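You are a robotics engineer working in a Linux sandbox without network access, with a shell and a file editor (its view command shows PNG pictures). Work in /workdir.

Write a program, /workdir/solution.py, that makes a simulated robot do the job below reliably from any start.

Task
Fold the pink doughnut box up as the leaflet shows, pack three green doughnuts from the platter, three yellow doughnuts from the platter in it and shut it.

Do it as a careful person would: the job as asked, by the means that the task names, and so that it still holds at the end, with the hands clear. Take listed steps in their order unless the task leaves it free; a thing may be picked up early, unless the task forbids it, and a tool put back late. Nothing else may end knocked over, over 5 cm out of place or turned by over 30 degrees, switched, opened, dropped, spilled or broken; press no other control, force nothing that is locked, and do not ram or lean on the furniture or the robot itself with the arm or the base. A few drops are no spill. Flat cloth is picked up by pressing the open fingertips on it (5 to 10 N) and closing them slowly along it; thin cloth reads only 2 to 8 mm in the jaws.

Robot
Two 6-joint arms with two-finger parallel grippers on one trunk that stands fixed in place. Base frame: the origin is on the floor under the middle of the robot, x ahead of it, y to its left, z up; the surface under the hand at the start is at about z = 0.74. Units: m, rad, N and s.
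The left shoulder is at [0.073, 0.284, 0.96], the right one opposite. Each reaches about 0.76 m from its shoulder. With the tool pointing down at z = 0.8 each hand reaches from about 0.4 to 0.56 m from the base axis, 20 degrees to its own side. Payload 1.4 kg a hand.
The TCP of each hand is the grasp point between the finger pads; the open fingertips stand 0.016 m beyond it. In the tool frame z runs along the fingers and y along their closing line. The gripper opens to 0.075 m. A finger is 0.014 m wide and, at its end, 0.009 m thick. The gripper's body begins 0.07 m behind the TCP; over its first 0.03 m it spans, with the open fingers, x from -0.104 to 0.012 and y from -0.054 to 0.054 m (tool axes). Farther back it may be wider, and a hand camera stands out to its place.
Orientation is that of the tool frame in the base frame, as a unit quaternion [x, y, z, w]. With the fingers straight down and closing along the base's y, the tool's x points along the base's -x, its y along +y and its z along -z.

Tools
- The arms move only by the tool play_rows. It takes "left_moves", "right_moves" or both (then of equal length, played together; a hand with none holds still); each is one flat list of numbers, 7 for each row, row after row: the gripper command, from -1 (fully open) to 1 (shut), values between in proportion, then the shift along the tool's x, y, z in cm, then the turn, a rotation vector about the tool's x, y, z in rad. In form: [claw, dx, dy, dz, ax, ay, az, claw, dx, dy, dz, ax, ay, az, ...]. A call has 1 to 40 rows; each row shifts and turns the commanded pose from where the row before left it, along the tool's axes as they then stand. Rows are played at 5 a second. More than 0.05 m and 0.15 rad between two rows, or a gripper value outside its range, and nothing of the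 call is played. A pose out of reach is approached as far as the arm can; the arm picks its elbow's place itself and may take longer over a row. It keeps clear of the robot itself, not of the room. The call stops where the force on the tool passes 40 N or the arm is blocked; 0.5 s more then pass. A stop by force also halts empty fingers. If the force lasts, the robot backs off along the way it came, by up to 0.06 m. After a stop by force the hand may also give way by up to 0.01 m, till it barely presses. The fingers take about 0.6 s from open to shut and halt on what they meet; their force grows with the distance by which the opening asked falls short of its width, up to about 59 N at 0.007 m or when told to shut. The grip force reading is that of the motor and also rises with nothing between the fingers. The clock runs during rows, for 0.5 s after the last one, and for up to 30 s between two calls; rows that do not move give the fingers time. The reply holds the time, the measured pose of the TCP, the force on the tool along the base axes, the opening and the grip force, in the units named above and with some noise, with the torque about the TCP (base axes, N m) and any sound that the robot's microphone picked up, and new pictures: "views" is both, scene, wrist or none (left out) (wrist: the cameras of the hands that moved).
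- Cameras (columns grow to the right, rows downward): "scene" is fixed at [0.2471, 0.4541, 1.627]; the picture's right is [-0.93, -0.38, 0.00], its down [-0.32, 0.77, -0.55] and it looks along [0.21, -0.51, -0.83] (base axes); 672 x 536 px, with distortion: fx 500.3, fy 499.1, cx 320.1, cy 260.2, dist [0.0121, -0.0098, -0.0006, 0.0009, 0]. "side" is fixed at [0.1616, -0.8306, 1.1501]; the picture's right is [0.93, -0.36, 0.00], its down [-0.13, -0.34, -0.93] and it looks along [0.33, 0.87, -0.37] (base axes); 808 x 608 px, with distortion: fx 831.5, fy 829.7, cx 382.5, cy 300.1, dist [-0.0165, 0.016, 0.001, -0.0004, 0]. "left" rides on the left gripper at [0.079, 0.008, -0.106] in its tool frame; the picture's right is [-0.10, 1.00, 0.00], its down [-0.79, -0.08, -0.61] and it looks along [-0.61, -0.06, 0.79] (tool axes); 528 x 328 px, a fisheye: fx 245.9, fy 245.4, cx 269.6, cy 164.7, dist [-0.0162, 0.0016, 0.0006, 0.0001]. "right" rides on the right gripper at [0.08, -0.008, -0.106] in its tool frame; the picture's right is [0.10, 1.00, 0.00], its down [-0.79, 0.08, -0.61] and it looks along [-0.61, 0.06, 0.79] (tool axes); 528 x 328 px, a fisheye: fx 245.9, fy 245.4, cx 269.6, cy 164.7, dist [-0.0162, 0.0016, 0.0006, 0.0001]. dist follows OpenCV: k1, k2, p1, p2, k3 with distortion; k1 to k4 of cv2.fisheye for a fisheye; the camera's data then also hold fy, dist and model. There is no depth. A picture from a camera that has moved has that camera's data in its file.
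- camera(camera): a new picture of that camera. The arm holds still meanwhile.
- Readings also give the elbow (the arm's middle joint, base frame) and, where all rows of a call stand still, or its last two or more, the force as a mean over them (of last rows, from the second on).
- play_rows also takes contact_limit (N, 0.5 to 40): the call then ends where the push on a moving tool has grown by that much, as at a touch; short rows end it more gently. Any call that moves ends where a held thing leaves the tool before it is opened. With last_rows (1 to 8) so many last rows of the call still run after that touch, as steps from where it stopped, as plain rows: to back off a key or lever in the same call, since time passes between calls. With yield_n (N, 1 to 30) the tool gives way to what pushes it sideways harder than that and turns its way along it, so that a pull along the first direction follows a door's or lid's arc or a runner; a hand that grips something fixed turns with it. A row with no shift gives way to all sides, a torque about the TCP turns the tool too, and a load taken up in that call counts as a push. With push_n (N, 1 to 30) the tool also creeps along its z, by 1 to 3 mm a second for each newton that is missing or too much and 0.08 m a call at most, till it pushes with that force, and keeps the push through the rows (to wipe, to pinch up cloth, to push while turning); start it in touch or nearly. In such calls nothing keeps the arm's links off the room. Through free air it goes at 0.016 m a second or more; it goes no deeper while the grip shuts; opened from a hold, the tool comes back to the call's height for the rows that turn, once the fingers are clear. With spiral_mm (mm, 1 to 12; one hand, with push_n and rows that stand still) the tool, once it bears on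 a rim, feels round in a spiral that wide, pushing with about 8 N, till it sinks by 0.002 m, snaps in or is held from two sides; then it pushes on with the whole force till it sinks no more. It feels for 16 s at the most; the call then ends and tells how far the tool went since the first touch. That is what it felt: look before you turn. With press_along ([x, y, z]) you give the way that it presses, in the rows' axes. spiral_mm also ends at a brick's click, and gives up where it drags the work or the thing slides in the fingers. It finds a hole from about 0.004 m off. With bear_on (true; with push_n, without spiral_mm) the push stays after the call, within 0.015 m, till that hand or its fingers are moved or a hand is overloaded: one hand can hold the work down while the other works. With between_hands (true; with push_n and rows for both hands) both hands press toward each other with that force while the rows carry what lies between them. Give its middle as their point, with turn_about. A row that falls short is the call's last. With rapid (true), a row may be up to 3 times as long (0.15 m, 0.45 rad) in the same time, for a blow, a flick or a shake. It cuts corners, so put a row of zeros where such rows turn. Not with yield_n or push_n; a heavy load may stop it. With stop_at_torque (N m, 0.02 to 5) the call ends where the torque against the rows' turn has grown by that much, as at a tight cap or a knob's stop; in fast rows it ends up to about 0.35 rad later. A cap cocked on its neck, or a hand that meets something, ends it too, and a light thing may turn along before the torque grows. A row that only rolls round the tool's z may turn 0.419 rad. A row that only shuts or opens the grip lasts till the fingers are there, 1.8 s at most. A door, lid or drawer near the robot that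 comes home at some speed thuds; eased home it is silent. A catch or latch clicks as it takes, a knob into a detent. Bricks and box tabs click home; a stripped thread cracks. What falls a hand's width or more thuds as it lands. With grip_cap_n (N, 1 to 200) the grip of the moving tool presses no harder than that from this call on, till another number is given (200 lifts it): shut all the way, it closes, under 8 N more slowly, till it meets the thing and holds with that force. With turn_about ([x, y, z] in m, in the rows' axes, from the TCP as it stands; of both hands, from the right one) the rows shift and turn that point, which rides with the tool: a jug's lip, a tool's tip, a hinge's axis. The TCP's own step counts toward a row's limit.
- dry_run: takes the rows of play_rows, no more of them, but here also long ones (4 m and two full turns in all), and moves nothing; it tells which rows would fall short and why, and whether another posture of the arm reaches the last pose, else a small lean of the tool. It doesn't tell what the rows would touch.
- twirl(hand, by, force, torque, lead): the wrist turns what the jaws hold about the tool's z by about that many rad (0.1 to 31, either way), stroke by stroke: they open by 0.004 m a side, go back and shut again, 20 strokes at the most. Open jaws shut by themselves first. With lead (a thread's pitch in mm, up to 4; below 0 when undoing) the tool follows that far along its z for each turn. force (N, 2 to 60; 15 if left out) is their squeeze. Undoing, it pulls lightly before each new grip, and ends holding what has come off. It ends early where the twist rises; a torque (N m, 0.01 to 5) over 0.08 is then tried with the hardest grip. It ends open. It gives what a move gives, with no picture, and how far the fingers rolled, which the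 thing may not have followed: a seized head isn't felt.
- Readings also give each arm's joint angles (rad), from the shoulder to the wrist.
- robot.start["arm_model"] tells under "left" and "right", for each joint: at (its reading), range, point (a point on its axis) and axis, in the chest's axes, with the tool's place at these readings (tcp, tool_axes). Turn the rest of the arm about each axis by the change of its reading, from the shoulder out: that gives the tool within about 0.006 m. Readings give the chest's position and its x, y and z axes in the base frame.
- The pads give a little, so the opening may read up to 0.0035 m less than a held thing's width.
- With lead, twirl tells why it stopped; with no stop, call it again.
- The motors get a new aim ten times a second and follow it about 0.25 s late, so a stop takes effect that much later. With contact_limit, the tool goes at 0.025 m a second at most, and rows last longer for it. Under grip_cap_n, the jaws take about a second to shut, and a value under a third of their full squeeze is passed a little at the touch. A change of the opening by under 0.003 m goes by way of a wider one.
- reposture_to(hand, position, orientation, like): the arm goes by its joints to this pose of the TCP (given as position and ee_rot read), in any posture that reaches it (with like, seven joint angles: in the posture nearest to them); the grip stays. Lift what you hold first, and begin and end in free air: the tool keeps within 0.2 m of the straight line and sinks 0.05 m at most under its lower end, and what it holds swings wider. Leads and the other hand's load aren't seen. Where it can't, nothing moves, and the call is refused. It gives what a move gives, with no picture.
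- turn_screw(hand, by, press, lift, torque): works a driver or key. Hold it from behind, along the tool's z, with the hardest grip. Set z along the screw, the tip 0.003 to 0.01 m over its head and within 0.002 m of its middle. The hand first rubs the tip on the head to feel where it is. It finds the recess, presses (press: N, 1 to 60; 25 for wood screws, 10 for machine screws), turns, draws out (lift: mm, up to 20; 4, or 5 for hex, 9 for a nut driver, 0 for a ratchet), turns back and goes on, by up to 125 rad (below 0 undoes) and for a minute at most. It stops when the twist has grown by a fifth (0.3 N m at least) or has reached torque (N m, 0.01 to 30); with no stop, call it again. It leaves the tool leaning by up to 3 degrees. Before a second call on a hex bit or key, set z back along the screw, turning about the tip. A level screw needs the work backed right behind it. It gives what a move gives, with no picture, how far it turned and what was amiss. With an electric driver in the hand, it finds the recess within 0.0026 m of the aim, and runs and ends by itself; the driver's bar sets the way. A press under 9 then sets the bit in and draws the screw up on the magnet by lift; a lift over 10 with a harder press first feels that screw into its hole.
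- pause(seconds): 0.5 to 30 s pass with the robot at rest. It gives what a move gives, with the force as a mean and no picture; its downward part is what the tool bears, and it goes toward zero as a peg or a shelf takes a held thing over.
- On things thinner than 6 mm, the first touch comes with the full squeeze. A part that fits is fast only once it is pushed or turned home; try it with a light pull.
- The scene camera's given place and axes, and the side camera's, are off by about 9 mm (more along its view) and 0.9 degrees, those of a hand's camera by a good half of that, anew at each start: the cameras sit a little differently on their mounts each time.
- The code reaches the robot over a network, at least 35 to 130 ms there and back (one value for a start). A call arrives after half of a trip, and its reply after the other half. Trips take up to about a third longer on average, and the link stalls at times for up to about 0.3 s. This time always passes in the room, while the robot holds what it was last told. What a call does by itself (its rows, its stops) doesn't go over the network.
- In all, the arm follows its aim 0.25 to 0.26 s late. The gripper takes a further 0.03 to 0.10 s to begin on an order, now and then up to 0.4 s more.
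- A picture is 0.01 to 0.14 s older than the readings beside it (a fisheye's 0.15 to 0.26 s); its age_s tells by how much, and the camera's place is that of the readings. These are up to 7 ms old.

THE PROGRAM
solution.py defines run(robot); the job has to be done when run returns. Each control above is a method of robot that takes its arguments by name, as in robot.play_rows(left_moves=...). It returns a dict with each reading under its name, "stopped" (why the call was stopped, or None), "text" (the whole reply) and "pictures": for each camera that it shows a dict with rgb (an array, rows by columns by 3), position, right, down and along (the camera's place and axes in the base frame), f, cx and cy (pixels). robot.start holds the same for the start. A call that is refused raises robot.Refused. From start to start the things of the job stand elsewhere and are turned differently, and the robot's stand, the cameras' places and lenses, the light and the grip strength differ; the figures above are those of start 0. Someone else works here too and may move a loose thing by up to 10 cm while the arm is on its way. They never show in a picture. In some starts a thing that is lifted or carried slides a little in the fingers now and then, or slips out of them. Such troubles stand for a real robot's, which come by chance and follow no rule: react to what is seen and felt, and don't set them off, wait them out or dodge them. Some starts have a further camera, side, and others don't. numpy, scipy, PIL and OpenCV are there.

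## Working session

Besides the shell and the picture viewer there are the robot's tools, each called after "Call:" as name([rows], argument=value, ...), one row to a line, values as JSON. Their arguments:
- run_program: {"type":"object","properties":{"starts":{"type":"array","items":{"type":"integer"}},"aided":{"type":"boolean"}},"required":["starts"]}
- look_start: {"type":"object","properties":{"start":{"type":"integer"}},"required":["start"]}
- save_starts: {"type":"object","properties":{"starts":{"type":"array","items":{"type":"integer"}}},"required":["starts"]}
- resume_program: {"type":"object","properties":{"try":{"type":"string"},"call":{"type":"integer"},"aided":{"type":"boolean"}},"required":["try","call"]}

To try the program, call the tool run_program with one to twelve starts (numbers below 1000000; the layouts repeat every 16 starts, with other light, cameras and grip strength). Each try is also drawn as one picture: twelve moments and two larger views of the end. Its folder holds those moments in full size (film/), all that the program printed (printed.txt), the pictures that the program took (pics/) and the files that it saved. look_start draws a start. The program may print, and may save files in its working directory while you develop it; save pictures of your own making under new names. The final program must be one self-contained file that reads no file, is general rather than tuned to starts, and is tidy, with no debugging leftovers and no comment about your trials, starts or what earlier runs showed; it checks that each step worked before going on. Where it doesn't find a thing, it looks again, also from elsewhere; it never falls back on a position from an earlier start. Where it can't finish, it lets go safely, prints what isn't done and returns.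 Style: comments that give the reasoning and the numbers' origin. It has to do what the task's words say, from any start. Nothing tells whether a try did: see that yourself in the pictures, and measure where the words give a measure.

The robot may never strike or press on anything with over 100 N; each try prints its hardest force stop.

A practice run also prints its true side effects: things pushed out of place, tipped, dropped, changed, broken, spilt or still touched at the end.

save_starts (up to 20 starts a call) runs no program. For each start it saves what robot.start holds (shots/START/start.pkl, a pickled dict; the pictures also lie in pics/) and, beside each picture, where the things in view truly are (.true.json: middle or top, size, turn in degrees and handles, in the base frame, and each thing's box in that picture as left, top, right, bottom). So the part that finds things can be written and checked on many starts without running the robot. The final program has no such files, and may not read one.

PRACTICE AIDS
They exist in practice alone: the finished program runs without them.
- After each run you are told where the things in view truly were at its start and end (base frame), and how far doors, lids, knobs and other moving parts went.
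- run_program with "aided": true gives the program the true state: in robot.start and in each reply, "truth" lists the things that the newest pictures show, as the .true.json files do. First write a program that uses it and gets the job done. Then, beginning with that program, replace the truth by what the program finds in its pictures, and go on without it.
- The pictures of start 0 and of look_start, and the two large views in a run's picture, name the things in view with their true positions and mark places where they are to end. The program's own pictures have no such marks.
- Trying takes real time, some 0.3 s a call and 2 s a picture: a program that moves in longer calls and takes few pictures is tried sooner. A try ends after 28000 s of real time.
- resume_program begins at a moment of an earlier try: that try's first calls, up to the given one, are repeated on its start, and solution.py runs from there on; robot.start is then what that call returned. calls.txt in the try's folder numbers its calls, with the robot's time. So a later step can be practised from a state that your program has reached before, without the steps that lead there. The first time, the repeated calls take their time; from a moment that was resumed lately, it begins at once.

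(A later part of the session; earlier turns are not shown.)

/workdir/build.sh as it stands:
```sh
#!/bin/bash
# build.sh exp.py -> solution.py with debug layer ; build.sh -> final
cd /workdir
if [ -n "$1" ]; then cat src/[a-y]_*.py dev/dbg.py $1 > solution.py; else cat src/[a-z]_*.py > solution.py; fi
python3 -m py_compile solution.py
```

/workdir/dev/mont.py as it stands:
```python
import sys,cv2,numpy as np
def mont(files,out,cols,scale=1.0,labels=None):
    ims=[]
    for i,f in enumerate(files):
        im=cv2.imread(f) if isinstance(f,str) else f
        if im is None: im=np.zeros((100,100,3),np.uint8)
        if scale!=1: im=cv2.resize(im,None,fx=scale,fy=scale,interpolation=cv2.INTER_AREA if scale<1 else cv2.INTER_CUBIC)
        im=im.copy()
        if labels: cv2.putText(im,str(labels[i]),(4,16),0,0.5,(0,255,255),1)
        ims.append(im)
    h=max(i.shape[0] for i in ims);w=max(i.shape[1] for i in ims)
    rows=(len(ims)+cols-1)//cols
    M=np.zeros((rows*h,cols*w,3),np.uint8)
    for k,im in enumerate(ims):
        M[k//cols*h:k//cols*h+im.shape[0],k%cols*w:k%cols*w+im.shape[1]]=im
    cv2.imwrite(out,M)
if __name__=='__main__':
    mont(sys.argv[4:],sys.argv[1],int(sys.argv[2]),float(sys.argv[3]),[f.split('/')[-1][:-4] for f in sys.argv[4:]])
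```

```bash
cd /workdir; cat exp/x.py; cat dev/dbg.py; cat dev/sumlog.py; cat /tmp/v.py
```

```text
OVERRIDE=False;PEEK=set()
def run(robot):
    g=drive(robot)


# ===== development layer =====
import pickle,os,time,traceback
np.set_printoptions(precision=3,suppress=True,linewidth=170)
NAMES={'left side':'near side','right side':'far side','left front ear':'near front ear','right front ear':'far front ear','left back ear':'near back ear','right back ear':'far back ear','left lid wing':'near wing','right lid wing':'far wing'}
FRONT=[.312,.192,.2,.16,.244,.19,.18,.2,.244,.192,.244,.148,.2,.194,.256,.3];BACK=[.692,.564,.584,.555,.624,.56,.564,.556,.612,.568,.64,.512,.572,.556,.616,.66]
OVERRIDE=True;DUMP=True;PEEK=set()
def start_no(): return int(os.getcwd().split('start')[-1])
def ini(n): return ''.join(w[0] for w in n.split()) if n!='lid' else 'lid'
def mm(v): return str((np.array(v)*1e3).round().astype(int).tolist()).replace(' ','')
def say(*a):
    with open('log.txt','a') as f: print(*a,file=f)
def truth(reply):
    out={}
    for t in reply.get('truth',[]):
        n=t['name'].replace('pink doughnut box ','');n=NAMES.get(n,n)
        if 'now' in t: out[n]=t['now']
        if n=='pink doughnut box': out['box']=np.r_[t['centre'][:2],np.radians(t['yaw'])]
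        if n in('green doughnut','yellow doughnut'): out.setdefault('nuts',[]).append((n[0],np.array(t['centre']),t['tilt']))
    return out
def force(a):
    T,points,axes=a.chain(a.q);doubt=np.array([0.5,1.2,1.2,0.08,0.08,0.07]);J=np.cross(axes,apply(T,(0,0,0.015))-points)
    return np.linalg.lstsq(J/doubt[:,None],(a.q-a.command)*STIFFNESS/doubt,rcond=None)[0]
def news(g,t):
    o=''
    for k,v in t.items():
        if k not in('box','nuts') and abs(v-g.last.get(k,0))>1.5: o+=f' {ini(k)}={v:.0f}';g.last[k]=v
    return o
def log(g,tag,a):
    B=inv(g.box.T);T=B@a.pose();D=B@a.pose(a.aim);tip=apply(T,(0,0,0.015));t=truth(g.reply)
    o=f"    {g.robot.n} {tag} {a.hand[0]}{mm(tip)} e{mm(tip-apply(D,(0,0,0.015)))} F{mm(B[:3,:3]@force(a)/1e3)} w{a.width*1e3:.1f}"
    if 'box' in t and hasattr(g,'bias'): o+=f" box{mm(t['box']+g.bias-g.box.place)}"
    if tag=='latch' and 'wall top' in t: o+=f" ask{a.asked*1e3:.1f} sq{g.reply[a.hand+'_grasp_force']:.0f} {t.get('front wall',0):.1f}/{t['wall top']:.1f}/{t.get('inner wall',0):.1f}";news(g,t)
    say(o+news(g,t))
class Spy:
    def __init__(s,robot,n=0): s.r=robot;s.n=n;s.start=robot.start;s.Refused=robot.Refused;s.clock=0
    def __getattr__(s,k):
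        f=getattr(s.r,k)
        def call(**kw):
            try: r=f(**kw)
            except s.Refused as e: say('  REFUSED',s.n,k,str(e)[:150]);raise
            s.n+=1;s.clock=r.get('clock',s.clock)
            for l in r['text'].split('\n'):
                if l and not l.startswith(('stops so','clock','left_','right_','chest','head','left joints allow','right joints allow','camera','picture','taken')): say('  TXT',s.n,l[:170 if 'reach' in l else 65].replace('the force on the tool passed its limit at','').replace('(the readings are from after','').replace('the commanded pose is now',''))
            return r
        return call
G=globals();STACK=[]
_follow=follow
def follow(view,box,loose,ranges,drift):
    g=G['RIG'];b,sh,d=_follow(view,box,loose,ranges,drift);t=truth(g.reply);o='';bad=False
    if DUMP: pickle.dump(dict(pic=dict(g.reply['pictures'][view.arm.hand],rgb=cv2.imencode('.png',view.rgb)[1]),T=view.T,place=box.place,z=box.z,angle=box.angle,loose=loose,ranges=ranges,drift=drift,truth=t,bias=getattr(g,'bias',0),hand=view.arm.hand,width=view.width,mount=view.arm.mount),open(f'look{g.robot.n:03d}.pkl','wb'))
    if 'box' in t and hasattr(g,'bias'):
        e=b.place-t['box']-g.bias
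        if np.linalg.norm(e[:2])>0.006 or abs(e[2])>0.025: o+=' off'+mm(e)
        if OVERRIDE and (np.linalg.norm(e[:2])>0.013 or abs(e[2])>0.06): b.place=t['box']+g.bias;bad=True
    for n in b.angle:
        if n in t and n not in g.locked and (abs(b.angle[n]-t[n])>(2.5 if n in ranges else 6)):
            o+=f' {ini(n)}{b.angle[n]:.0f}/{t[n]:.0f}'
            if OVERRIDE and abs(b.angle[n]-t[n])>(6 if n in ranges else 25) and not (STACK[-1:]==['roll'] and ranges): b.angle[n]=t[n];bad=True
    if o or sh<0.6 or any(d[n]>3 for n in ranges): say(f'    look {g.robot.n} {sh:.2f}'+o+''.join(f' d{ini(n)}={d[n]:.0f}' for n in ranges if d[n]>2)+(' OVERRIDE' if bad else ''))
    g.seen=getattr(g,'seen','')+news(g,t)
    return b,sh,d
def traced(name):
    f=G[name]
    def call(g,*a,**k):
        STACK.append(name);n=g.robot.n;g.seen='';o=''
        try: return f(g,*a,**k)
        except Exception as e: o=' '+type(e).__name__;raise
        finally:
            STACK.pop();who=[x for x in a if isinstance(x,str)];seen=g.seen;g.seen=''
            if g.robot.n>n: say(f"  {n} {name} {' '.join(f'{ini(x)}>{g.box.angle[x]:.0f}' for x in who)}{o} at{mm(g.box.place)}{seen}")
    G[name]=call
for _n in('pinch','fold','slide','carry','twist','tilt','roll','seat','latch','lift_back','raise_back','shut','pack_one'): traced(_n)
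_move=Rig.move
def move(g,arm,steps,pace=0.012,**k):
    peek=bool(STACK) and STACK[-1] in PEEK and 'truth' in g.robot.start
    ok=_move(g,arm,steps,pace,**k)
    if peek and k.get('rest',0)>0: g.reply=dict(g.reply,**g.robot.camera(camera=arm.hand))
    if peek and k.get('rest',0)>0 or not ok: log(g,STACK[-1] if STACK else '',arm)
    return ok
Rig.move=move
_squeeze=Rig.squeeze
def squeeze(g,arm,steps,pace=0.012,**k):
    peek=bool(STACK) and STACK[-1] in PEEK and 'truth' in g.robot.start
    ok=_squeeze(g,arm,steps,pace,**k)
    if peek and k.get('rest',0)>0: g.reply=dict(g.reply,**g.robot.camera(camera=arm.hand))
    if peek and k.get('rest',0)>0 or not ok: log(g,STACK[-1] if STACK else '',arm)
    return ok
Rig.squeeze=squeeze
_holds=Arm.holds_card
def holds_card(a):
    if not _holds(a):
        g=G['RIG'];sq=g.reply[a.hand+'_grasp_force']
        if 'truth' in g.robot.start: g.reply=dict(g.reply,**g.robot.camera(camera=a.hand))
        log(g,f'no card sq{sq:.0f}',a)
    return _holds(a)
Arm.holds_card=holds_card
_see=Rig.see_doughnuts
def see(g,view,*a):
    _see(g,view,*a);t=truth(g.reply).get('nuts',[]);B=inv(g.box.T)
    if DUMP: pickle.dump(dict(pic=dict(g.reply['pictures'][view.arm.hand],rgb=cv2.imencode('.png',view.rgb)[1]),T=view.T,z=g.box.z,truth=t),open(f'nuts{g.robot.n:03d}.pkl','wb'))
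    tb=truth(g.reply).get('box')
    say(f'    nuts {g.robot.n} {len(g.doughnuts)} in',*[d.colour[0]+mm(apply(B,d.place)[:2]) for d in packed(g)],'true',*[] if tb is None else [c+mm(p)+(f't{k}' if k>3 else '') for c,p,k in[(c,apply(inv(on_table(*tb,0.74)),p),k) for c,p,k in t] if abs(p[1])<0.08])
Rig.see_doughnuts=see
_room=Room.__init__
def room(s,views,box):
    g=G['RIG'];t=truth(g.robot.start);n=start_no()%16
    if DUMP: pickle.dump(dict(views=[dict(rgb=cv2.imencode('.png',v.rgb)[1],T=v.T,focal=v.focal,centre=v.centre,dist=v.dist,width=v.width,mount=v.arm.mount) for v in views],place=box.place,z=box.z),open('room.pkl','wb'))
    t=truth(g.reply) or t
    _room(s,views,box)
    say(f'  room {s.front:.3f}/{FRONT[n]} {s.back:.3f}/{BACK[n]} misfits',g.misfits.round(1),f'z{box.z:.4f}')
Room.__init__=room
_sight=Rig.sight
def sight(g,view):
    ok=_sight(g,view);t=truth(g.reply)
    if 'box' in t: g.bias=g.box.place-t['box']
    return ok
Rig.sight=sight
def save(g,k):
    plain=lambda o:dict(o.__dict__)
    pickle.dump(dict(n=g.robot.n,left=plain(g.left),right=plain(g.right),box=plain(g.box),room=plain(g.room),nuts=[plain(d) for d in g.doughnuts],rest={k:v for k,v in g.__dict__.items() if k not in('left','right','box','room','doughnuts','robot','reply','sightings','all')}),open(f'state{k}.pkl','wb'))
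def make(cls,d): o=cls.__new__(cls);o.__dict__.update(d);return o
def restore(robot,run,k):
    d=pickle.load(open(f'/workdir/runs/{run}/state{k}.pkl','rb'));g=make(Rig,d['rest']);g.robot=Spy(robot,d['n']);g.reply=dict(robot.start,pictures={})
    g.left,g.right,g.box,g.room,g.doughnuts=make(Arm,d['left']),make(Arm,d['right']),make(Box,d['box']),make(Room,d['room']),[make(Doughnut,x) for x in d['nuts']]
    if robot.start.get('left_joint angles'): g.left.read(robot.start);g.right.read(robot.start)
    return g
def drive(robot,first=0,last=99,run=None):
    if run is None: g=Rig(Spy(robot));g.last={}
    else:
        g=restore(robot,run,first-1);t={}
        for a in(g.left,g.right): a.adrift=True;g.resync(a)
        for cam in('scene','right','left'): t.update(truth(g.robot.camera(camera=cam)))
        if 'box' in t: g.box.place=t['box']+g.bias
        g.box.angle.update({n:t[n] for n in g.box.angle if n in t and n not in g.locked});say('state',mm(g.box.place),{ini(n):round(t[n]) for n in g.box.angle if abs(t.get(n,0))>2})
    G['RIG']=g
    for k,(name,step) in list(enumerate(STEPS))[first:last+1]:
        try: step(g)
        except Exception as e:
            say('FAILED',k,name,repr(e),'' if isinstance(e,Failed) else traceback.format_exc()[-600:]);print('FAILED',k,repr(e));return g
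        save(g,k);say(f'DONE {k} {step.__name__} call {g.robot.n} t{g.robot.clock:.0f} cpu{time.process_time():.0f}')
    g.park(g.right);g.park(g.left);print('ALL DONE');return g
_resync=Rig.resync
def resync(g,arm):
    e=gap(arm.pose(),arm.pose(arm.aim));G.setdefault('GAPS',[]).append(e)
    if e>0.012 and not arm.adrift: say(f'    gap {g.robot.n} {arm.hand} {e*1e3:.0f}',STACK)
    _resync(g,arm)
Rig.resync=resync
import sys,glob,re,collections
for d in sorted(glob.glob(f'runs/{sys.argv[1]}_*')):
    L=open(d+'/log.txt').read();c=collections.Counter(re.findall(r'^  \d+ (\w+) ',L,re.M))
    n=re.findall(r'nuts \d+ (.*)',L)
    print(d[5:],' '.join(f'{k}{v}' for k,v in c.items()),'| Again',L.count('Again'),'| last:',re.sub(r'\[[^]]*\]','',n[-1]) if n else '')
import sys,pickle,cv2,numpy as np,glob,re
sys.path.insert(0,'dev')
from mont import mont
np.set_printoptions(precision=3,suppress=True,linewidth=170)
run=sys.argv[1];a,b=int(sys.argv[2]),int(sys.argv[3])
fs=sorted([f for f in glob.glob(f'runs/{run}/*.pkl') if re.search(r'(look|nuts)(\d+)',f) and a<=int(re.search(r'(look|nuts)(\d+)',f).group(2))<=b],key=lambda f:f[-7:])
ims=[];ls=[]
for f in fs:
    d=pickle.load(open(f,'rb'));ims.append(cv2.imdecode(d['pic']['rgb'],1)[...,::-1]);ls.append(f.split('/')[-1][:-4])
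    t=d['truth']
    if isinstance(t,dict): print(ls[-1],d['hand'],'w',d['width'],'prior',d['place'],'true',t.get('box'),'cam',d['T'][:3,3],[(c,p) for c,p,k in t.get('nuts',[])])
    else: print(ls[-1],'cam',d['T'][:3,3],[(c,p) for c,p,k in t])
mont(ims,'/tmp/m.png',3,1.0,ls)
```

View /workdir/runs/095_start1008/film.png

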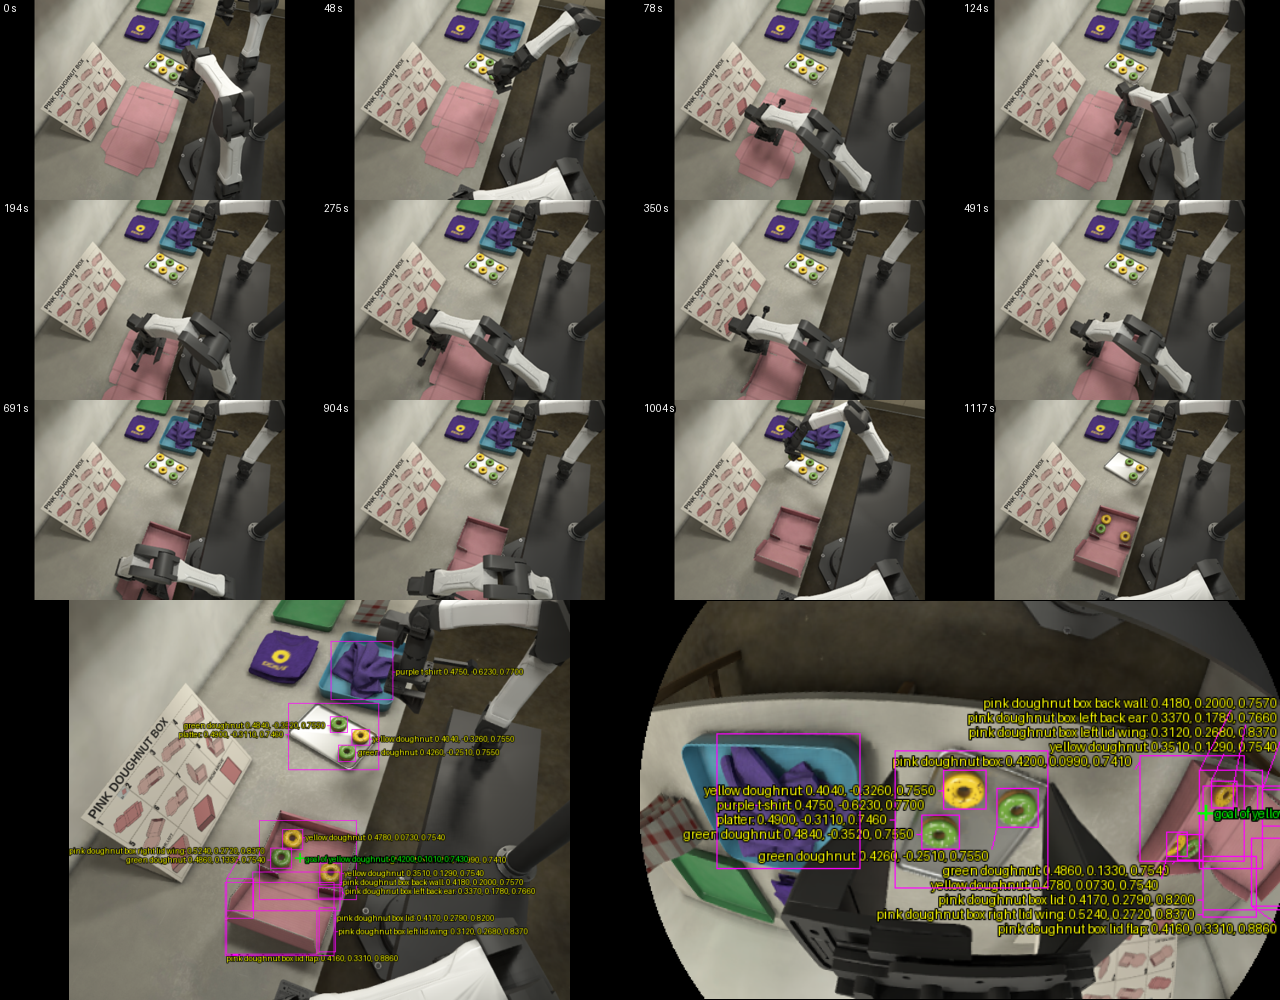

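```bash
cd /workdir; ./build.sh exp/x.py; ls runs/095_start1008/pics | wc -l; ls runs/095_start1008/pics | tail -12
```

```text
220
317_right.json
317_right.png
323_right.json
323_right.png
327_right.json
327_right.png
328_right.json
328_right.png
333_right.json
333_right.png
338_right.json
338_right.png
```

Call:
run_program(starts=[1008,1003,1001,288], aided=true)

```text
start 1008: the program ran to its end; ended at 1193 s after 319 calls; force stops 0; side effects: none; picture: runs/096_start1008/film.png
truly, at the start (base frame, m): pink doughnut box middle [0.498, 0.026, 0.741], turned -1.0 degrees; green doughnut middle [0.426, -0.252, 0.755], turned 73.0 degrees; pink doughnut box inside top [0.498, 0.027, 0.743], turned -1.0 degrees; green doughnut middle [0.478, -0.349, 0.755], turned -74.0 degrees; green doughnut middle [0.576, -0.296, 0.755], turned -3.0 degrees; yellow doughnut middle [0.553, -0.371, 0.755], turned 68.0 degrees; yellow doughnut middle [0.501, -0.274, 0.755], turned -145.0 degrees; yellow doughnut middle [0.404, -0.326, 0.755], turned 144.0 degrees; pink doughnut box left front ear middle [0.363, -0.08, 0.741], turned to -0.0 degrees (shut 90.0, open 0.0); pink doughnut box left side middle [0.364, 0.027, 0.741], turned to 0.0 degrees (shut 90.0, open 0.0); pink doughnut box left back ear middle [0.365, 0.133, 0.741], turned to 0.0 degrees (shut 90.0, open 0.0); pink doughnut box front wall middle [0.497, -0.081, 0.741], turned to -0.0 degrees (shut 90.0, open 0.0); pink doughnut box wall top middle [0.496, -0.108, 0.741], turned to -0.0 degrees (shut 90.0, open 0.0); purple t-shirt middle [0.475, -0.623, 0.77]; pink doughnut box inner wall middle [0.496, -0.136, 0.741], turned to -0.0 degrees (shut 90.0, open 0.0); washing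 basket middle [0.47, -0.615, 0.762], turned -90.0 degrees
truly, at the end (base frame, m): pink doughnut box middle [0.42, 0.102, 0.741], turned 2.0 degrees; green doughnut middle [0.487, 0.133, 0.754], turned -5.0 degrees; pink doughnut box inside top [0.42, 0.104, 0.743], turned 2.0 degrees; green doughnut middle [0.357, 0.064, 0.754], turned -119.0 degrees; green doughnut middle [0.425, 0.143, 0.754], turned 63.0 degrees; yellow doughnut middle [0.364, 0.123, 0.754], turned 69.0 degrees; yellow doughnut middle [0.478, 0.07, 0.754], turned 0.0 degrees; yellow doughnut middle [0.421, 0.073, 0.754], turned 84.0 degrees; platter middle [0.49, -0.311, 0.746], turned -107.0 degrees; pink doughnut box left back ear middle [0.336, 0.178, 0.766], turned to 89.6 degrees (shut 90.0, open 0.0); pink doughnut box back wall middle [0.418, 0.184, 0.766], turned to 89.9 degrees (shut 90.0, open 0.0); purple t-shirt middle [0.475, -0.623, 0.77]; washing basket middle [0.47, -0.615, 0.762], turned -90.0 degrees; pink doughnut box left front ear middle [0.342, 0.022, 0.766], turned to 89.6 degrees (shut 90.0, open 0.0); pink doughnut box wall top middle [0.422, 0.024, 0.791], turned to 80.3 degrees (shut 90.0, open 0.0); pink doughnut box left lid wing middle [0.315, 0.102, 0.768], turned to 87.9 degrees (shut 90.0, open 0.0)
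truly, parts that move: pink doughnut box left front ear turns from 90 (shut) to 0 (open) degrees: -0 at the start, -36.2 to 145.7 on the way, 89.6 at the end; pink doughnut box left side turns from 90 (shut) to 0 (open) degrees: 0 at the start, 0 to 150 on the way, 89 at the end; pink doughnut box left back ear turns from 90 (shut) to 0 (open) degrees: 0 at the start, -36.6 to 144.3 on the way, 89.6 at the end; pink doughnut box front wall turns from 90 (shut) to 0 (open) degrees: -0 at the start, -0 to 90.7 on the way, 89.5 at the end; pink doughnut box wall top turns from 90 (shut) to 0 (open) degrees: -0 at the start, -0 to 98.3 on the way, 80.3 at the end; pink doughnut box inner wall turns from 90 (shut) to 0 (open) degrees: -0 at the start, -0 to 110.2 on the way, 98.7 at the end; pink doughnut box left lid wing turns from 90 (shut) to 0 (open) degrees: 0 at the start, 0 to 144.5 on the way, 87.9 at the end; pink doughnut box lid flap turns from 90 (shut) to 0 (open) degrees: 0 at the start, 0 to 126.6 on the way, 87.8 at the end
ALL DONE

start 1003: the program ran to its end; ended at 1187 s after 330 calls; force stops 2, the hardest at 40 N; side effects: none; picture: runs/096_start1003/film.png
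truly, at the start (base frame, m): pink doughnut box middle [0.334, 0.189, 0.741], turned 0.0 degrees; green doughnut middle [0.349, -0.064, 0.755], turned 123.0 degrees; pink doughnut box inside top [0.334, 0.191, 0.743], turned 0.0 degrees; green doughnut middle [0.426, -0.143, 0.755], turned -90.0 degrees; green doughnut middle [0.27, -0.142, 0.755], turned -166.0 degrees; yellow doughnut middle [0.271, -0.064, 0.755], turned -95.0 degrees; yellow doughnut middle [0.348, -0.142, 0.755], turned 52.0 degrees; yellow doughnut middle [0.427, -0.065, 0.755], turned -19.0 degrees; pink doughnut box front wall middle [0.334, 0.083, 0.741], turned to -0.0 degrees (shut 90.0, open 0.0); platter middle [0.348, -0.103, 0.746], turned 90.0 degrees; pink doughnut box wall top middle [0.334, 0.055, 0.741], turned to -0.0 degrees (shut 90.0, open 0.0); pink doughnut box inner wall middle [0.334, 0.027, 0.741], turned to -0.0 degrees (shut 90.0, open 0.0); pink doughnut box left front ear middle [0.2, 0.082, 0.741], turned to -0.0 degrees (shut 90.0, open 0.0); pink doughnut box left side middle [0.201, 0.189, 0.741], turned to 0.0 degrees (shut 90.0, open 0.0); pink doughnut box right front ear middle [0.467, 0.081, 0.741], turned to -0.0 degrees (shut 90.0, open 0.0); pink doughnut box right side middle [0.468, 0.189, 0.741], turned to 0.0 degrees (shut 90.0, open 0.0)
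truly, at the end (base frame, m): pink doughnut box middle [0.384, 0.134, 0.741], turned -2.0 degrees; green doughnut middle [0.438, 0.163, 0.754], turned -16.0 degrees; pink doughnut box inside top [0.384, 0.136, 0.743], turned -2.0 degrees; green doughnut middle [0.441, 0.103, 0.754], turned 122.0 degrees; green doughnut middle [0.375, 0.174, 0.754], turned 74.0 degrees; yellow doughnut middle [0.318, 0.166, 0.754], turned 43.0 degrees; yellow doughnut middle [0.318, 0.102, 0.754], turned 66.0 degrees; yellow doughnut middle [0.374, 0.1, 0.754], turned 100.0 degrees; purple t-shirt middle [0.325, -0.473, 0.77]; washing basket middle [0.32, -0.465, 0.762], turned -90.0 degrees; platter middle [0.348, -0.103, 0.746], turned 90.0 degrees; pink doughnut box left back ear middle [0.305, 0.216, 0.766], turned to 89.6 degrees (shut 90.0, open 0.0); pink doughnut box back wall middle [0.387, 0.216, 0.766], turned to 90.0 degrees (shut 90.0, open 0.0); pink doughnut box right back ear middle [0.468, 0.21, 0.766], turned to 89.6 degrees (shut 90.0, open 0.0); pink doughnut box left lid wing middle [0.279, 0.141, 0.769], turned to 87.8 degrees (shut 90.0, open 0.0); pink doughnut box left side middle [0.275, 0.138, 0.766], turned to 89.5 degrees (shut 90.0, open 0.0)
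truly, parts that move: pink doughnut box front wall turns from 90 (shut) to 0 (open) degrees: -0 at the start, -0 to 91.4 on the way, 89.5 at the end; pink doughnut box wall top turns from 90 (shut) to 0 (open) degrees: -0 at the start, -0 to 97.5 on the way, 81.6 at the end; pink doughnut box inner wall turns from 90 (shut) to 0 (open) degrees: -0 at the start, -0 to 108.9 on the way, 97.4 at the end; pink doughnut box left front ear turns from 90 (shut) to 0 (open) degrees: -0 at the start, -32.4 to 139.7 on the way, 89.6 at the end; pink doughnut box left side turns from 90 (shut) to 0 (open) degrees: 0 at the start, 0 to 149.1 on the way, 89.5 at the end; pink doughnut box right front ear turns from 90 (shut) to 0 (open) degrees: -0 at the start, -41.9 to 136.6 on the way, 89.6 at the end; pink doughnut box right side turns from 90 (shut) to 0 (open) degrees: 0 at the start, 0 to 151.4 on the way, 88.8 at the end; pink doughnut box back wall turns from 90 (shut) to 0 (open) degrees: -0 at the start, -1.5 to 90.5 on the way, 90 at the end
ALL DONE

start 1001: the program ran to its end; ended at 1103 s after 295 calls; force stops 0; side effects: none; picture: runs/096_start1001/film.png
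truly, at the start (base frame, m): pink doughnut box middle [0.399, 0.183, 0.741], turned 3.0 degrees; green doughnut middle [0.341, -0.255, 0.755], turned -73.0 degrees; pink doughnut box inside top [0.399, 0.184, 0.743], turned 3.0 degrees; green doughnut middle [0.288, -0.158, 0.755], turned 74.0 degrees; green doughnut middle [0.437, -0.201, 0.755], turned -2.0 degrees; yellow doughnut middle [0.266, -0.233, 0.755], turned 145.0 degrees; yellow doughnut middle [0.416, -0.276, 0.755], turned 69.0 degrees; yellow doughnut middle [0.363, -0.18, 0.755], turned -144.0 degrees; pink doughnut box left front ear middle [0.27, 0.069, 0.741], turned to -0.0 degrees (shut 90.0, open 0.0); platter middle [0.352, -0.217, 0.746], turned -106.0 degrees; pink doughnut box left side middle [0.265, 0.176, 0.741], turned to 0.0 degrees (shut 90.0, open 0.0); pink doughnut box wall top middle [0.405, 0.049, 0.741], turned to -0.0 degrees (shut 90.0, open 0.0); pink doughnut box front wall middle [0.404, 0.076, 0.741], turned to -0.0 degrees (shut 90.0, open 0.0); pink doughnut box inner wall middle [0.406, 0.021, 0.741], turned to -0.0 degrees (shut 90.0, open 0.0); purple t-shirt middle [0.375, -0.523, 0.77]; washing basket middle [0.37, -0.515, 0.762], turned -90.0 degrees
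truly, at the end (base frame, m): pink doughnut box middle [0.387, 0.145, 0.741], turned 0.0 degrees; green doughnut middle [0.32, 0.173, 0.754], turned -105.0 degrees; pink doughnut box inside top [0.387, 0.146, 0.743], turned 0.0 degrees; green doughnut middle [0.321, 0.114, 0.754], turned -44.0 degrees; green doughnut middle [0.378, 0.18, 0.754], turned 145.0 degrees; yellow doughnut middle [0.449, 0.189, 0.754], turned -45.0 degrees; yellow doughnut middle [0.446, 0.117, 0.754], turned 112.0 degrees; yellow doughnut middle [0.386, 0.12, 0.754], turned 70.0 degrees; platter middle [0.352, -0.218, 0.746], turned -106.0 degrees; purple t-shirt middle [0.375, -0.523, 0.77]; washing basket middle [0.37, -0.515, 0.762], turned -90.0 degrees; pink doughnut box left back ear middle [0.305, 0.223, 0.766], turned to 90.0 degrees (shut 90.0, open 0.0); pink doughnut box back wall middle [0.387, 0.226, 0.766], turned to 90.5 degrees (shut 90.0, open 0.0); pink doughnut box right back ear middle [0.469, 0.223, 0.766], turned to 90.0 degrees (shut 90.0, open 0.0); pink doughnut box left lid wing middle [0.282, 0.147, 0.768], turned to 87.9 degrees (shut 90.0, open 0.0); pink doughnut box left side middle [0.278, 0.145, 0.766], turned to 89.5 degrees (shut 90.0, open 0.0)
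truly, parts that move: pink doughnut box left front ear turns from 90 (shut) to 0 (open) degrees: -0 at the start, -30 to 144.6 on the way, 89.6 at the end; pink doughnut box left side turns from 90 (shut) to 0 (open) degrees: 0 at the start, 0 to 148.6 on the way, 89.5 at the end; pink doughnut box wall top turns from 90 (shut) to 0 (open) degrees: -0 at the start, -0 to 97.7 on the way, 80 at the end; pink doughnut box front wall turns from 90 (shut) to 0 (open) degrees: -0 at the start, -0 to 90.6 on the way, 89.5 at the end; pink doughnut box inner wall turns from 90 (shut) to 0 (open) degrees: -0 at the start, -0 to 110.1 on the way, 99 at the end; pink doughnut box left back ear turns from 90 (shut) to 0 (open) degrees: 0 at the start, -30.5 to 143.7 on the way, 90 at the end; pink doughnut box left lid wing turns from 90 (shut) to 0 (open) degrees: 0 at the start, 0 to 143.7 on the way, 87.9 at the end; pink doughnut box back wall turns from 90 (shut) to 0 (open) degrees: -0 at the start, -1.6 to 90.5 on the way, 90.5 at the end
ALL DONE

start 288: the program ran to its end; ended at 1147 s after 307 calls; force stops 0; side effects: none; picture: runs/096_start288/film.png
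truly, at the start (base frame, m): pink doughnut box middle [0.498, 0.026, 0.741], turned -1.0 degrees; green doughnut middle [0.426, -0.252, 0.755], turned 73.0 degrees; pink doughnut box inside top [0.498, 0.027, 0.743], turned -1.0 degrees; green doughnut middle [0.478, -0.349, 0.755], turned -74.0 degrees; green doughnut middle [0.576, -0.296, 0.755], turned -3.0 degrees; yellow doughnut middle [0.553, -0.371, 0.755], turned 68.0 degrees; yellow doughnut middle [0.501, -0.274, 0.755], turned -145.0 degrees; yellow doughnut middle [0.404, -0.326, 0.755], turned 144.0 degrees; pink doughnut box left side middle [0.364, 0.027, 0.741], turned to 0.0 degrees (shut 90.0, open 0.0); pink doughnut box left front ear middle [0.363, -0.08, 0.741], turned to -0.0 degrees (shut 90.0, open 0.0); platter middle [0.49, -0.311, 0.746], turned -107.0 degrees; pink doughnut box left back ear middle [0.365, 0.133, 0.741], turned to 0.0 degrees (shut 90.0, open 0.0); pink doughnut box front wall middle [0.497, -0.081, 0.741], turned to -0.0 degrees (shut 90.0, open 0.0); pink doughnut box wall top middle [0.496, -0.108, 0.741], turned to -0.0 degrees (shut 90.0, open 0.0); pink doughnut box inner wall middle [0.496, -0.136, 0.741], turned to -0.0 degrees (shut 90.0, open 0.0); purple t-shirt middle [0.475, -0.623, 0.77]
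truly, at the end (base frame, m): pink doughnut box middle [0.415, 0.083, 0.741], turned -1.0 degrees; green doughnut middle [0.48, 0.114, 0.754], turned -5.0 degrees; pink doughnut box inside top [0.415, 0.085, 0.743], turned -1.0 degrees; green doughnut middle [0.352, 0.052, 0.754], turned -75.0 degrees; green doughnut middle [0.416, 0.11, 0.754], turned 44.0 degrees; yellow doughnut middle [0.354, 0.119, 0.754], turned 66.0 degrees; yellow doughnut middle [0.473, 0.054, 0.754], turned -28.0 degrees; yellow doughnut middle [0.419, 0.048, 0.754], turned 67.0 degrees; platter middle [0.49, -0.311, 0.746], turned -107.0 degrees; pink doughnut box left front ear middle [0.334, 0.006, 0.766], turned to 89.6 degrees (shut 90.0, open 0.0); purple t-shirt middle [0.475, -0.623, 0.77]; washing basket middle [0.47, -0.615, 0.762], turned -90.0 degrees; pink doughnut box wall top middle [0.414, 0.004, 0.791], turned to 81.3 degrees (shut 90.0, open 0.0); pink doughnut box back wall middle [0.416, 0.165, 0.766], turned to 88.0 degrees (shut 90.0, open 0.0); pink doughnut box front wall middle [0.413, 0.001, 0.766], turned to 89.5 degrees (shut 90.0, open 0.0); pink doughnut box inner wall middle [0.414, 0.008, 0.767], turned to 97.8 degrees (shut 90.0, open 0.0)
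truly, parts that move: pink doughnut box left side turns from 90 (shut) to 0 (open) degrees: 0 at the start, 0 to 150 on the way, 89.1 at the end; pink doughnut box left front ear turns from 90 (shut) to 0 (open) degrees: -0 at the start, -36 to 144.7 on the way, 89.6 at the end; pink doughnut box left back ear turns from 90 (shut) to 0 (open) degrees: 0 at the start, -36.5 to 144.7 on the way, 89.5 at the end; pink doughnut box front wall turns from 90 (shut) to 0 (open) degrees: -0 at the start, -0 to 90.8 on the way, 89.5 at the end; pink doughnut box wall top turns from 90 (shut) to 0 (open) degrees: -0 at the start, -0 to 98.6 on the way, 81.3 at the end; pink doughnut box inner wall turns from 90 (shut) to 0 (open) degrees: -0 at the start, -0 to 108.3 on the way, 97.8 at the end; pink doughnut box left lid wing turns from 90 (shut) to 0 (open) degrees: 0 at the start, 0 to 146.3 on the way, 87.9 at the end; pink doughnut box lid flap turns from 90 (shut) to 0 (open) degrees: 0 at the start, 0 to 127.5 on the way, 85.4 at the end
ALL DONE
```

```bash
cd /workdir; python3 dev/sumlog.py 096; grep -v '^    nuts' runs/096_start1008/log.txt | tail -32; ls -la --time-style=full-iso runs/095_start1008/pics | tail -30 | awk '{print $7,$9}' | grep png; cat runs/095_start1008/pics/338_right.json; sed -n 235,257p runs/095_start1008/calls.txt
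```

```text
096_start1001 pinch7 slide2 fold10 carry6 twist4 tilt1 latch1 roll1 lift_back1 raise_back1 pack_one6 shut1 | Again 0 | last: 6 in g g g y y y true g g g y y y
096_start1003 slide3 pinch9 fold10 twist4 carry7 tilt1 latch1 roll1 lift_back1 raise_back1 pack_one6 shut1 | Again 0 | last: 6 in g g g y y y true g g g y y y
096_start1008 slide1 pinch7 fold10 carry9 twist4 tilt1 latch1 roll1 lift_back1 raise_back1 pack_one6 shut1 | Again 0 | last: 6 in g g g y y y true g g g y y y
096_start288 slide1 pinch6 fold10 twist4 carry9 tilt1 latch1 roll1 lift_back1 raise_back1 pack_one6 shut1 | Again 0 | last: 6 in g g g y y y true g g g y y y
    look 208 0.87 off[9,6,-4]
  202 fold lf>54 at[389,247,20] lf=53
    look 209 0.88 off[10,4,-6]
    look 214 0.85 off[9,5,-2]
  208 fold lf>75 at[390,245,22] lf=74
DONE 6 crease_lid call 214 t838 cpu116
    look 215 0.55
  214 carry  at[373,138,8]
    look 221 0.79 off[6,5,0]
  220 lift_back  at[376,144,-5] bw=17
    look 230 0.73 off[4,6,-23]
  226 raise_back  at[376,147,-16] bw=42
DONE 7 fold_back call 231 t920 cpu126
  232 carry  at[418,94,-5] fbe=86
  TXT 245 stopped in row 6 (right hand): the held thing left the tool; the 
    245 pack_one r[73,47,33] e[0,0,0] F[0,0,0] w26.7 box[12,5,54] bw=40
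  236 pack_one  at[416,97,6]
    look 254 0.64 nbe74/86
  247 pack_one  at[431,105,57]
    look 264 0.58
  258 pack_one  at[422,113,19] bw=37
    look 274 0.52 nbe74/85
  268 pack_one  at[431,111,25]
    look 284 0.58 nbe73/84
  278 pack_one  at[427,112,26] ns=89
    look 294 0.57 nbe73/84
  288 pack_one  at[426,114,15]
DONE 8 pack call 298 t1126 cpu158
    look 299 0.69 nbe73/84
  298 shut  at[426,108,7]
    look 318 0.83 lf73/88
DONE 9 shut_lid call 318 t1188 cpu163
00:00:00.000000000 289_right.png
00:00:00.000000000 291_left.png
00:00:00.000000000 294_left.png
00:00:00.000000000 296_right.png
00:00:00.000000000 302_right.png
00:00:00.000000000 306_right.png
00:00:00.000000000 307_right.png
00:00:00.000000000 312_right.png
00:00:00.000000000 316_right.png
00:00:00.000000000 317_right.png
00:00:00.000000000 323_right.png
00:00:00.000000000 327_right.png
00:00:00.000000000 328_right.png
00:00:00.000000000 333_right.png
00:00:00.000000000 338_right.png
{"position": [0.4325, -0.4119, 0.9509], "right": [-0.7474, 0.6644, -0.0041], "down": [0.5401, 0.6112, 0.5785], "along": [0.3869, 0.4302, -0.8156], "f": 245.9, "cx": 269.6, "cy": 164.7, "fy": 245.4, "dist": [-0.0162, 0.0016, 0.0006, 0.0001], "model": "fisheye", "age_s": 0.222}235 938.0 s play_rows
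236 947.0 s play_rows
237 953.0 s play_rows
238 958.0 s play_rows
239 963.9 s play_rows
240 967.2 s play_rows
241 973.0 s play_rows
242 977.1 s play_rows
243 979.3 s play_rows
244 982.2 s play_rows
245 992.1 s play_rows
246 996.0 s play_rows
247 997.5 s play_rows
248 999.2 s play_rows
249 1002.4 s play_rows
250 1003.9 s play_rows
251 1009.1 s play_rows
252 1012.6 s play_rows
253 1014.5 s play_rows
254 1015.9 s play_rows
255 1018.8 s play_rows
256 1027.0 s play_rows
257 1028.6 s play_rows
```

```bash
cd /workdir; cat runs/096_start1003/log.txt | grep -v '^    nuts' | cut -c1-200; cat dev/t1.py; cat dev/mont.py
```

```text
  room 0.148/0.148 0.512/0.512 misfits [0.3 0.9 0.8 0.6 0.8 0.4 0.9 0.7 0.6 0.6 0.3] z0.7405
DONE 0 prepare call 16 t66 cpu14
  16 slide  at[385,193,23]
  19 slide  at[391,192,26]
    look 29 1.00 ns14/17 dns=4
  22 pinch ns>14 at[384,198,19] ns=17
  29 slide  at[396,192,22]
  32 fold ns>51 at[395,188,18] ns=51
  38 fold ns>90 at[343,282,-3] ns=88 nbe=-16 nfe=-15
    look 51 0.96 dfs=4
  44 pinch fs>17 at[338,276,-15] fs=17
  51 fold fs>51 at[330,279,-32] fs=51
  57 fold fs>90 at[391,278,-7] fs=89 fbe=-21 ffe=-20
DONE 1 fold_sides call 63 t250 cpu33
    look 68 0.84 nfe85/81
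  63 twist nfe>85 at[376,286,94] nfe=81 ns=85
  68 carry  at[361,288,7]
  72 twist ffe>81 at[365,298,-87] ffe=79 fs=88
DONE 2 fold_front_ears call 77 t319 cpu42
  77 carry  at[366,289,-5] fs=90
    look 85 0.83 fw32/26 ns73/88
  81 tilt  at[372,288,22] ns=88 fw=26
DONE 3 lift_front call 85 t356 cpu47
  85 carry  at[367,190,-3] fs=83 fs=89 ffe=81 fw=23
  TXT 98 stopped in row 8 (right hand): the held thing left the tool; the 
  TXT 99 stopped in row 1 (right hand): the held thing left the tool; the 
  TXT 100 stopped in row 2 (right hand): the held thing left the tool; the 
  TXT 102 stopped in row 4 (right hand): the held thing left the tool; the 
  TXT 107 heard: click, click
  104 latch  at[365,194,0]
    look 112 0.93 fw92/90 nfe84/90
  89 roll  at[368,185,-15] wt=82 iw=97 fw=90 nfe=90 ffe=90
DONE 4 roll_front call 112 t430 cpu54
  112 carry  at[391,170,-6]
  116 twist nbe>83 at[386,171,-38] nbe=83 ns=90
  124 twist fbe>83 at[383,169,-42] fbe=84
DONE 5 fold_back_ears call 133 t524 cpu68
  TXT 137 stopped in row 7 (left hand): the force on the tool passed its li
    137 pinch l[-121,216,5] e[0,0,0] F[0,0,0] w60.3 box[1,-3,12]
    look 140 0.91 nw-5/0 dnw=4
  133 pinch nw>-5 at[381,173,-53]
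    look 142 0.85 nw-7/0
  TXT 145 stopped in row 7 (left hand): the force on the tool passed its li
    145 pinch l[-120,217,7] e[0,0,0] F[0,0,0] w53.1 box[3,-4,20]
    look 148 0.82 nw-4/1 dnw=4
  140 pinch nw>-4 at[381,172,-48]
    look 150 0.92 nw-6/1
    look 156 0.89 nw14/18 dnw=3
  148 pinch nw>14 at[380,169,-53] nw=18
    look 162 0.95 nw55/51
  156 fold nw>55 at[381,169,-71] nw=51
  162 fold nw>86 at[376,163,-74] nw=85
  168 carry  at[378,249,-5]
    look 179 0.84 off[-3,5,1] fw9/13
  172 pinch fw>9 at[378,255,-17] fw=13
    look 186 0.81 fw16/22 dfw=2
  179 pinch fw>16 at[376,252,31] fw=22
    look 192 0.87 fw49/52
  186 fold fw>49 at[372,251,38] fw=52
  192 fold fw>86 at[372,257,53] fw=86
    look 205 0.56 lf6/18 nbe89/82 dlf=3
  198 pinch lf>6 at[375,247,61] lf=18
    look 206 0.75 lf11/18 nbe91/82
    look 212 0.65 lf18/22 dlf=4
  205 pinch lf>18 at[378,233,63] lf=22
  212 carry  at[378,249,-3]
  216 fold lf>54 at[384,248,-1] lf=52
  222 fold lf>75 at[386,241,-3] lf=75
DONE 6 crease_lid call 228 t842 cpu115
  228 carry  at[369,139,-4] fs=90
  235 lift_back  at[370,147,-14] bw=17
  241 raise_back  at[371,149,-4] nbe=85 bw=42
DONE 7 fold_back call 246 t925 cpu125
  246 pack_one  at[370,149,-9] fbe=85
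  257 pack_one  at[370,151,7]
    look 274 0.79 off[-2,6,-4]
  268 pack_one  at[365,158,-22]
    look 284 0.50
  278 pack_one  at[376,154,-6] ns=89 bw=39
  290 pack_one  at[373,157,-3] fs=89
  300 pack_one  at[369,150,-33]
DONE 8 pack call 310 t1122 cpu162
  310 shut  at[367,144,-30]
    look 329 0.85 lf74/88
DONE 9 shut_lid call 329 t1182 cpu166
import sys,runpy,pickle,numpy as np
S=runpy.run_path('/workdir/solution.py');G=S['run'].__globals__;globals().update({k:v for k,v in G.items() if not k.startswith('__')})
st=pickle.load(open('/workdir/shots/0/start.pkl','rb'));L=Arm('left',st);R=Arm('right',st)
def tray(x,y,yaw=0,**k): return Box((x,y,np.radians(yaw))).copy(angles={'near side':88,'far side':88,'near front ear':84,'far front ear':82,**{n.replace('_',' '):v for n,v in k.items()}})
import sys,cv2,numpy as np
def mont(files,out,cols,scale=1.0,labels=None):
    ims=[]
    for i,f in enumerate(files):
        im=cv2.imread(f) if isinstance(f,str) else f
        if im is None: im=np.zeros((100,100,3),np.uint8)
        if scale!=1: im=cv2.resize(im,None,fx=scale,fy=scale,interpolation=cv2.INTER_AREA if scale<1 else cv2.INTER_CUBIC)
        im=im.copy()
        if labels: cv2.putText(im,str(labels[i]),(4,16),0,0.5,(0,255,255),1)
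        ims.append(im)
    h=max(i.shape[0] for i in ims);w=max(i.shape[1] for i in ims)
    rows=(len(ims)+cols-1)//cols
    M=np.zeros((rows*h,cols*w,3),np.uint8)
    for k,im in enumerate(ims):
        M[k//cols*h:k//cols*h+im.shape[0],k%cols*w:k%cols*w+im.shape[1]]=im
    cv2.imwrite(out,M)
if __name__=='__main__':
    mont(sys.argv[4:],sys.argv[1],int(sys.argv[2]),float(sys.argv[3]),[f.split('/')[-1][:-4] for f in sys.argv[4:]])
```

```bash
cd /workdir; P=runs/095_start1008/pics; python3 dev/mont.py /tmp/m.png 3 1.0 $P/294_left.png $P/296_right.png $P/302_right.png $P/306_right.png $P/307_right.png $P/312_right.png $P/316_right.png $P/317_right.png $P/323_right.png $P/327_right.png $P/328_right.png $P/333_right.png $P/338_right.png; cat dev/mock3.py
```

```text
"""offline run against a stand-in robot: catches python errors, checks reach"""
import sys,os,runpy,pickle,json,numpy as np
S=runpy.run_path('/workdir/solution.py');G=S['run'].__globals__;globals().update({k:v for k,v in G.items() if not k.startswith('__')})
n=int(sys.argv[1]);st=pickle.load(open(f'/workdir/shots/{n}/start.pkl','rb'))
things=sum([json.load(open(f'/workdir/shots/{n}/pics/000_{c}.true.json'))['things'] for c in('right','left','scene')],[]);T=truth(dict(truth=things))
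class Mock:
    class Refused(Exception): pass
    def __init__(s): s.start=st;s.r=dict(st,text='')
    def play_rows(s,**k):
        for h in('left','right'):
            for r in np.reshape(k.get(h+'_moves',[]),(-1,7)):
                if np.linalg.norm(r[1:4])>5 or np.linalg.norm(r[4:])>0.15 or abs(r[0])>1: print('MOCK bad row',r)
        s.r['clock']+=0.5+0.2*len(k.get('left_moves') or k['right_moves'])/7
        if STACK[-1:]==['seat']: return dict(s.r,text='heard: click, click')
        return dict(s.r)
    def pause(s,**k): return dict(s.r)
def read(self,reply): self.q=getattr(self,'aim',np.array(st[self.hand+'_joint angles'])[JOINTS]).copy();self.width=max(self.asked,0.055 if STACK[-1:]==['pack_one'] else 0.003);self.squeeze=0
Arm.read=read
def look(g,arm,ranges=(),drift=0,instead=None):
    for k in ranges:
        if g.box.angle[k]<5: g.box.angle[k]=18
    return True
Rig.look=look
def calibrate(g): g.box=Box(T['box']);g.goto(g.left,Step(placed((0.27,0.3,0.94),hand_down(0)),OPEN));return [1]
Rig.calibrate=calibrate;Rig.view=lambda g,a:a
def room(s,*a): s.front,s.back,s.platter=FRONT[n],BACK[n],None
Room.__init__=room
def see(g,arm):
    if not g.doughnuts: g.doughnuts=[Doughnut({'g':'green','y':'yellow'}[c],np.array(p)) for c,p in {(c,tuple(p)) for c,p,_ in T['nuts']}];g.all=list(g.doughnuts)
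    for d in g.all:
        if d not in g.doughnuts: d.place=apply(arm.pose(),GRIP);d.place[2]=0.755;g.doughnuts.append(d);say('    put',arm.hand,mm(apply(inv(g.box.T),d.place)),'axes',mm(arm.pose()[:3,2]),mm(arm.pose()[:3,0]))
Rig.see_doughnuts=see
_solve=Arm.solve;_along=Arm.rows_along
def along(a,steps,pace):
    r=_along(a,steps,pace);e=gap(a.pose(a.aim),steps[-1].T)
    if e>0.003: say(f'    MISS {STACK} {e*1e3:.0f}')
    return r
Arm.rows_along=along
os.makedirs(f'/tmp/mock_start{n}',exist_ok=True);os.chdir(f'/tmp/mock_start{n}');open('log.txt','w')
S['run'](Mock())
```

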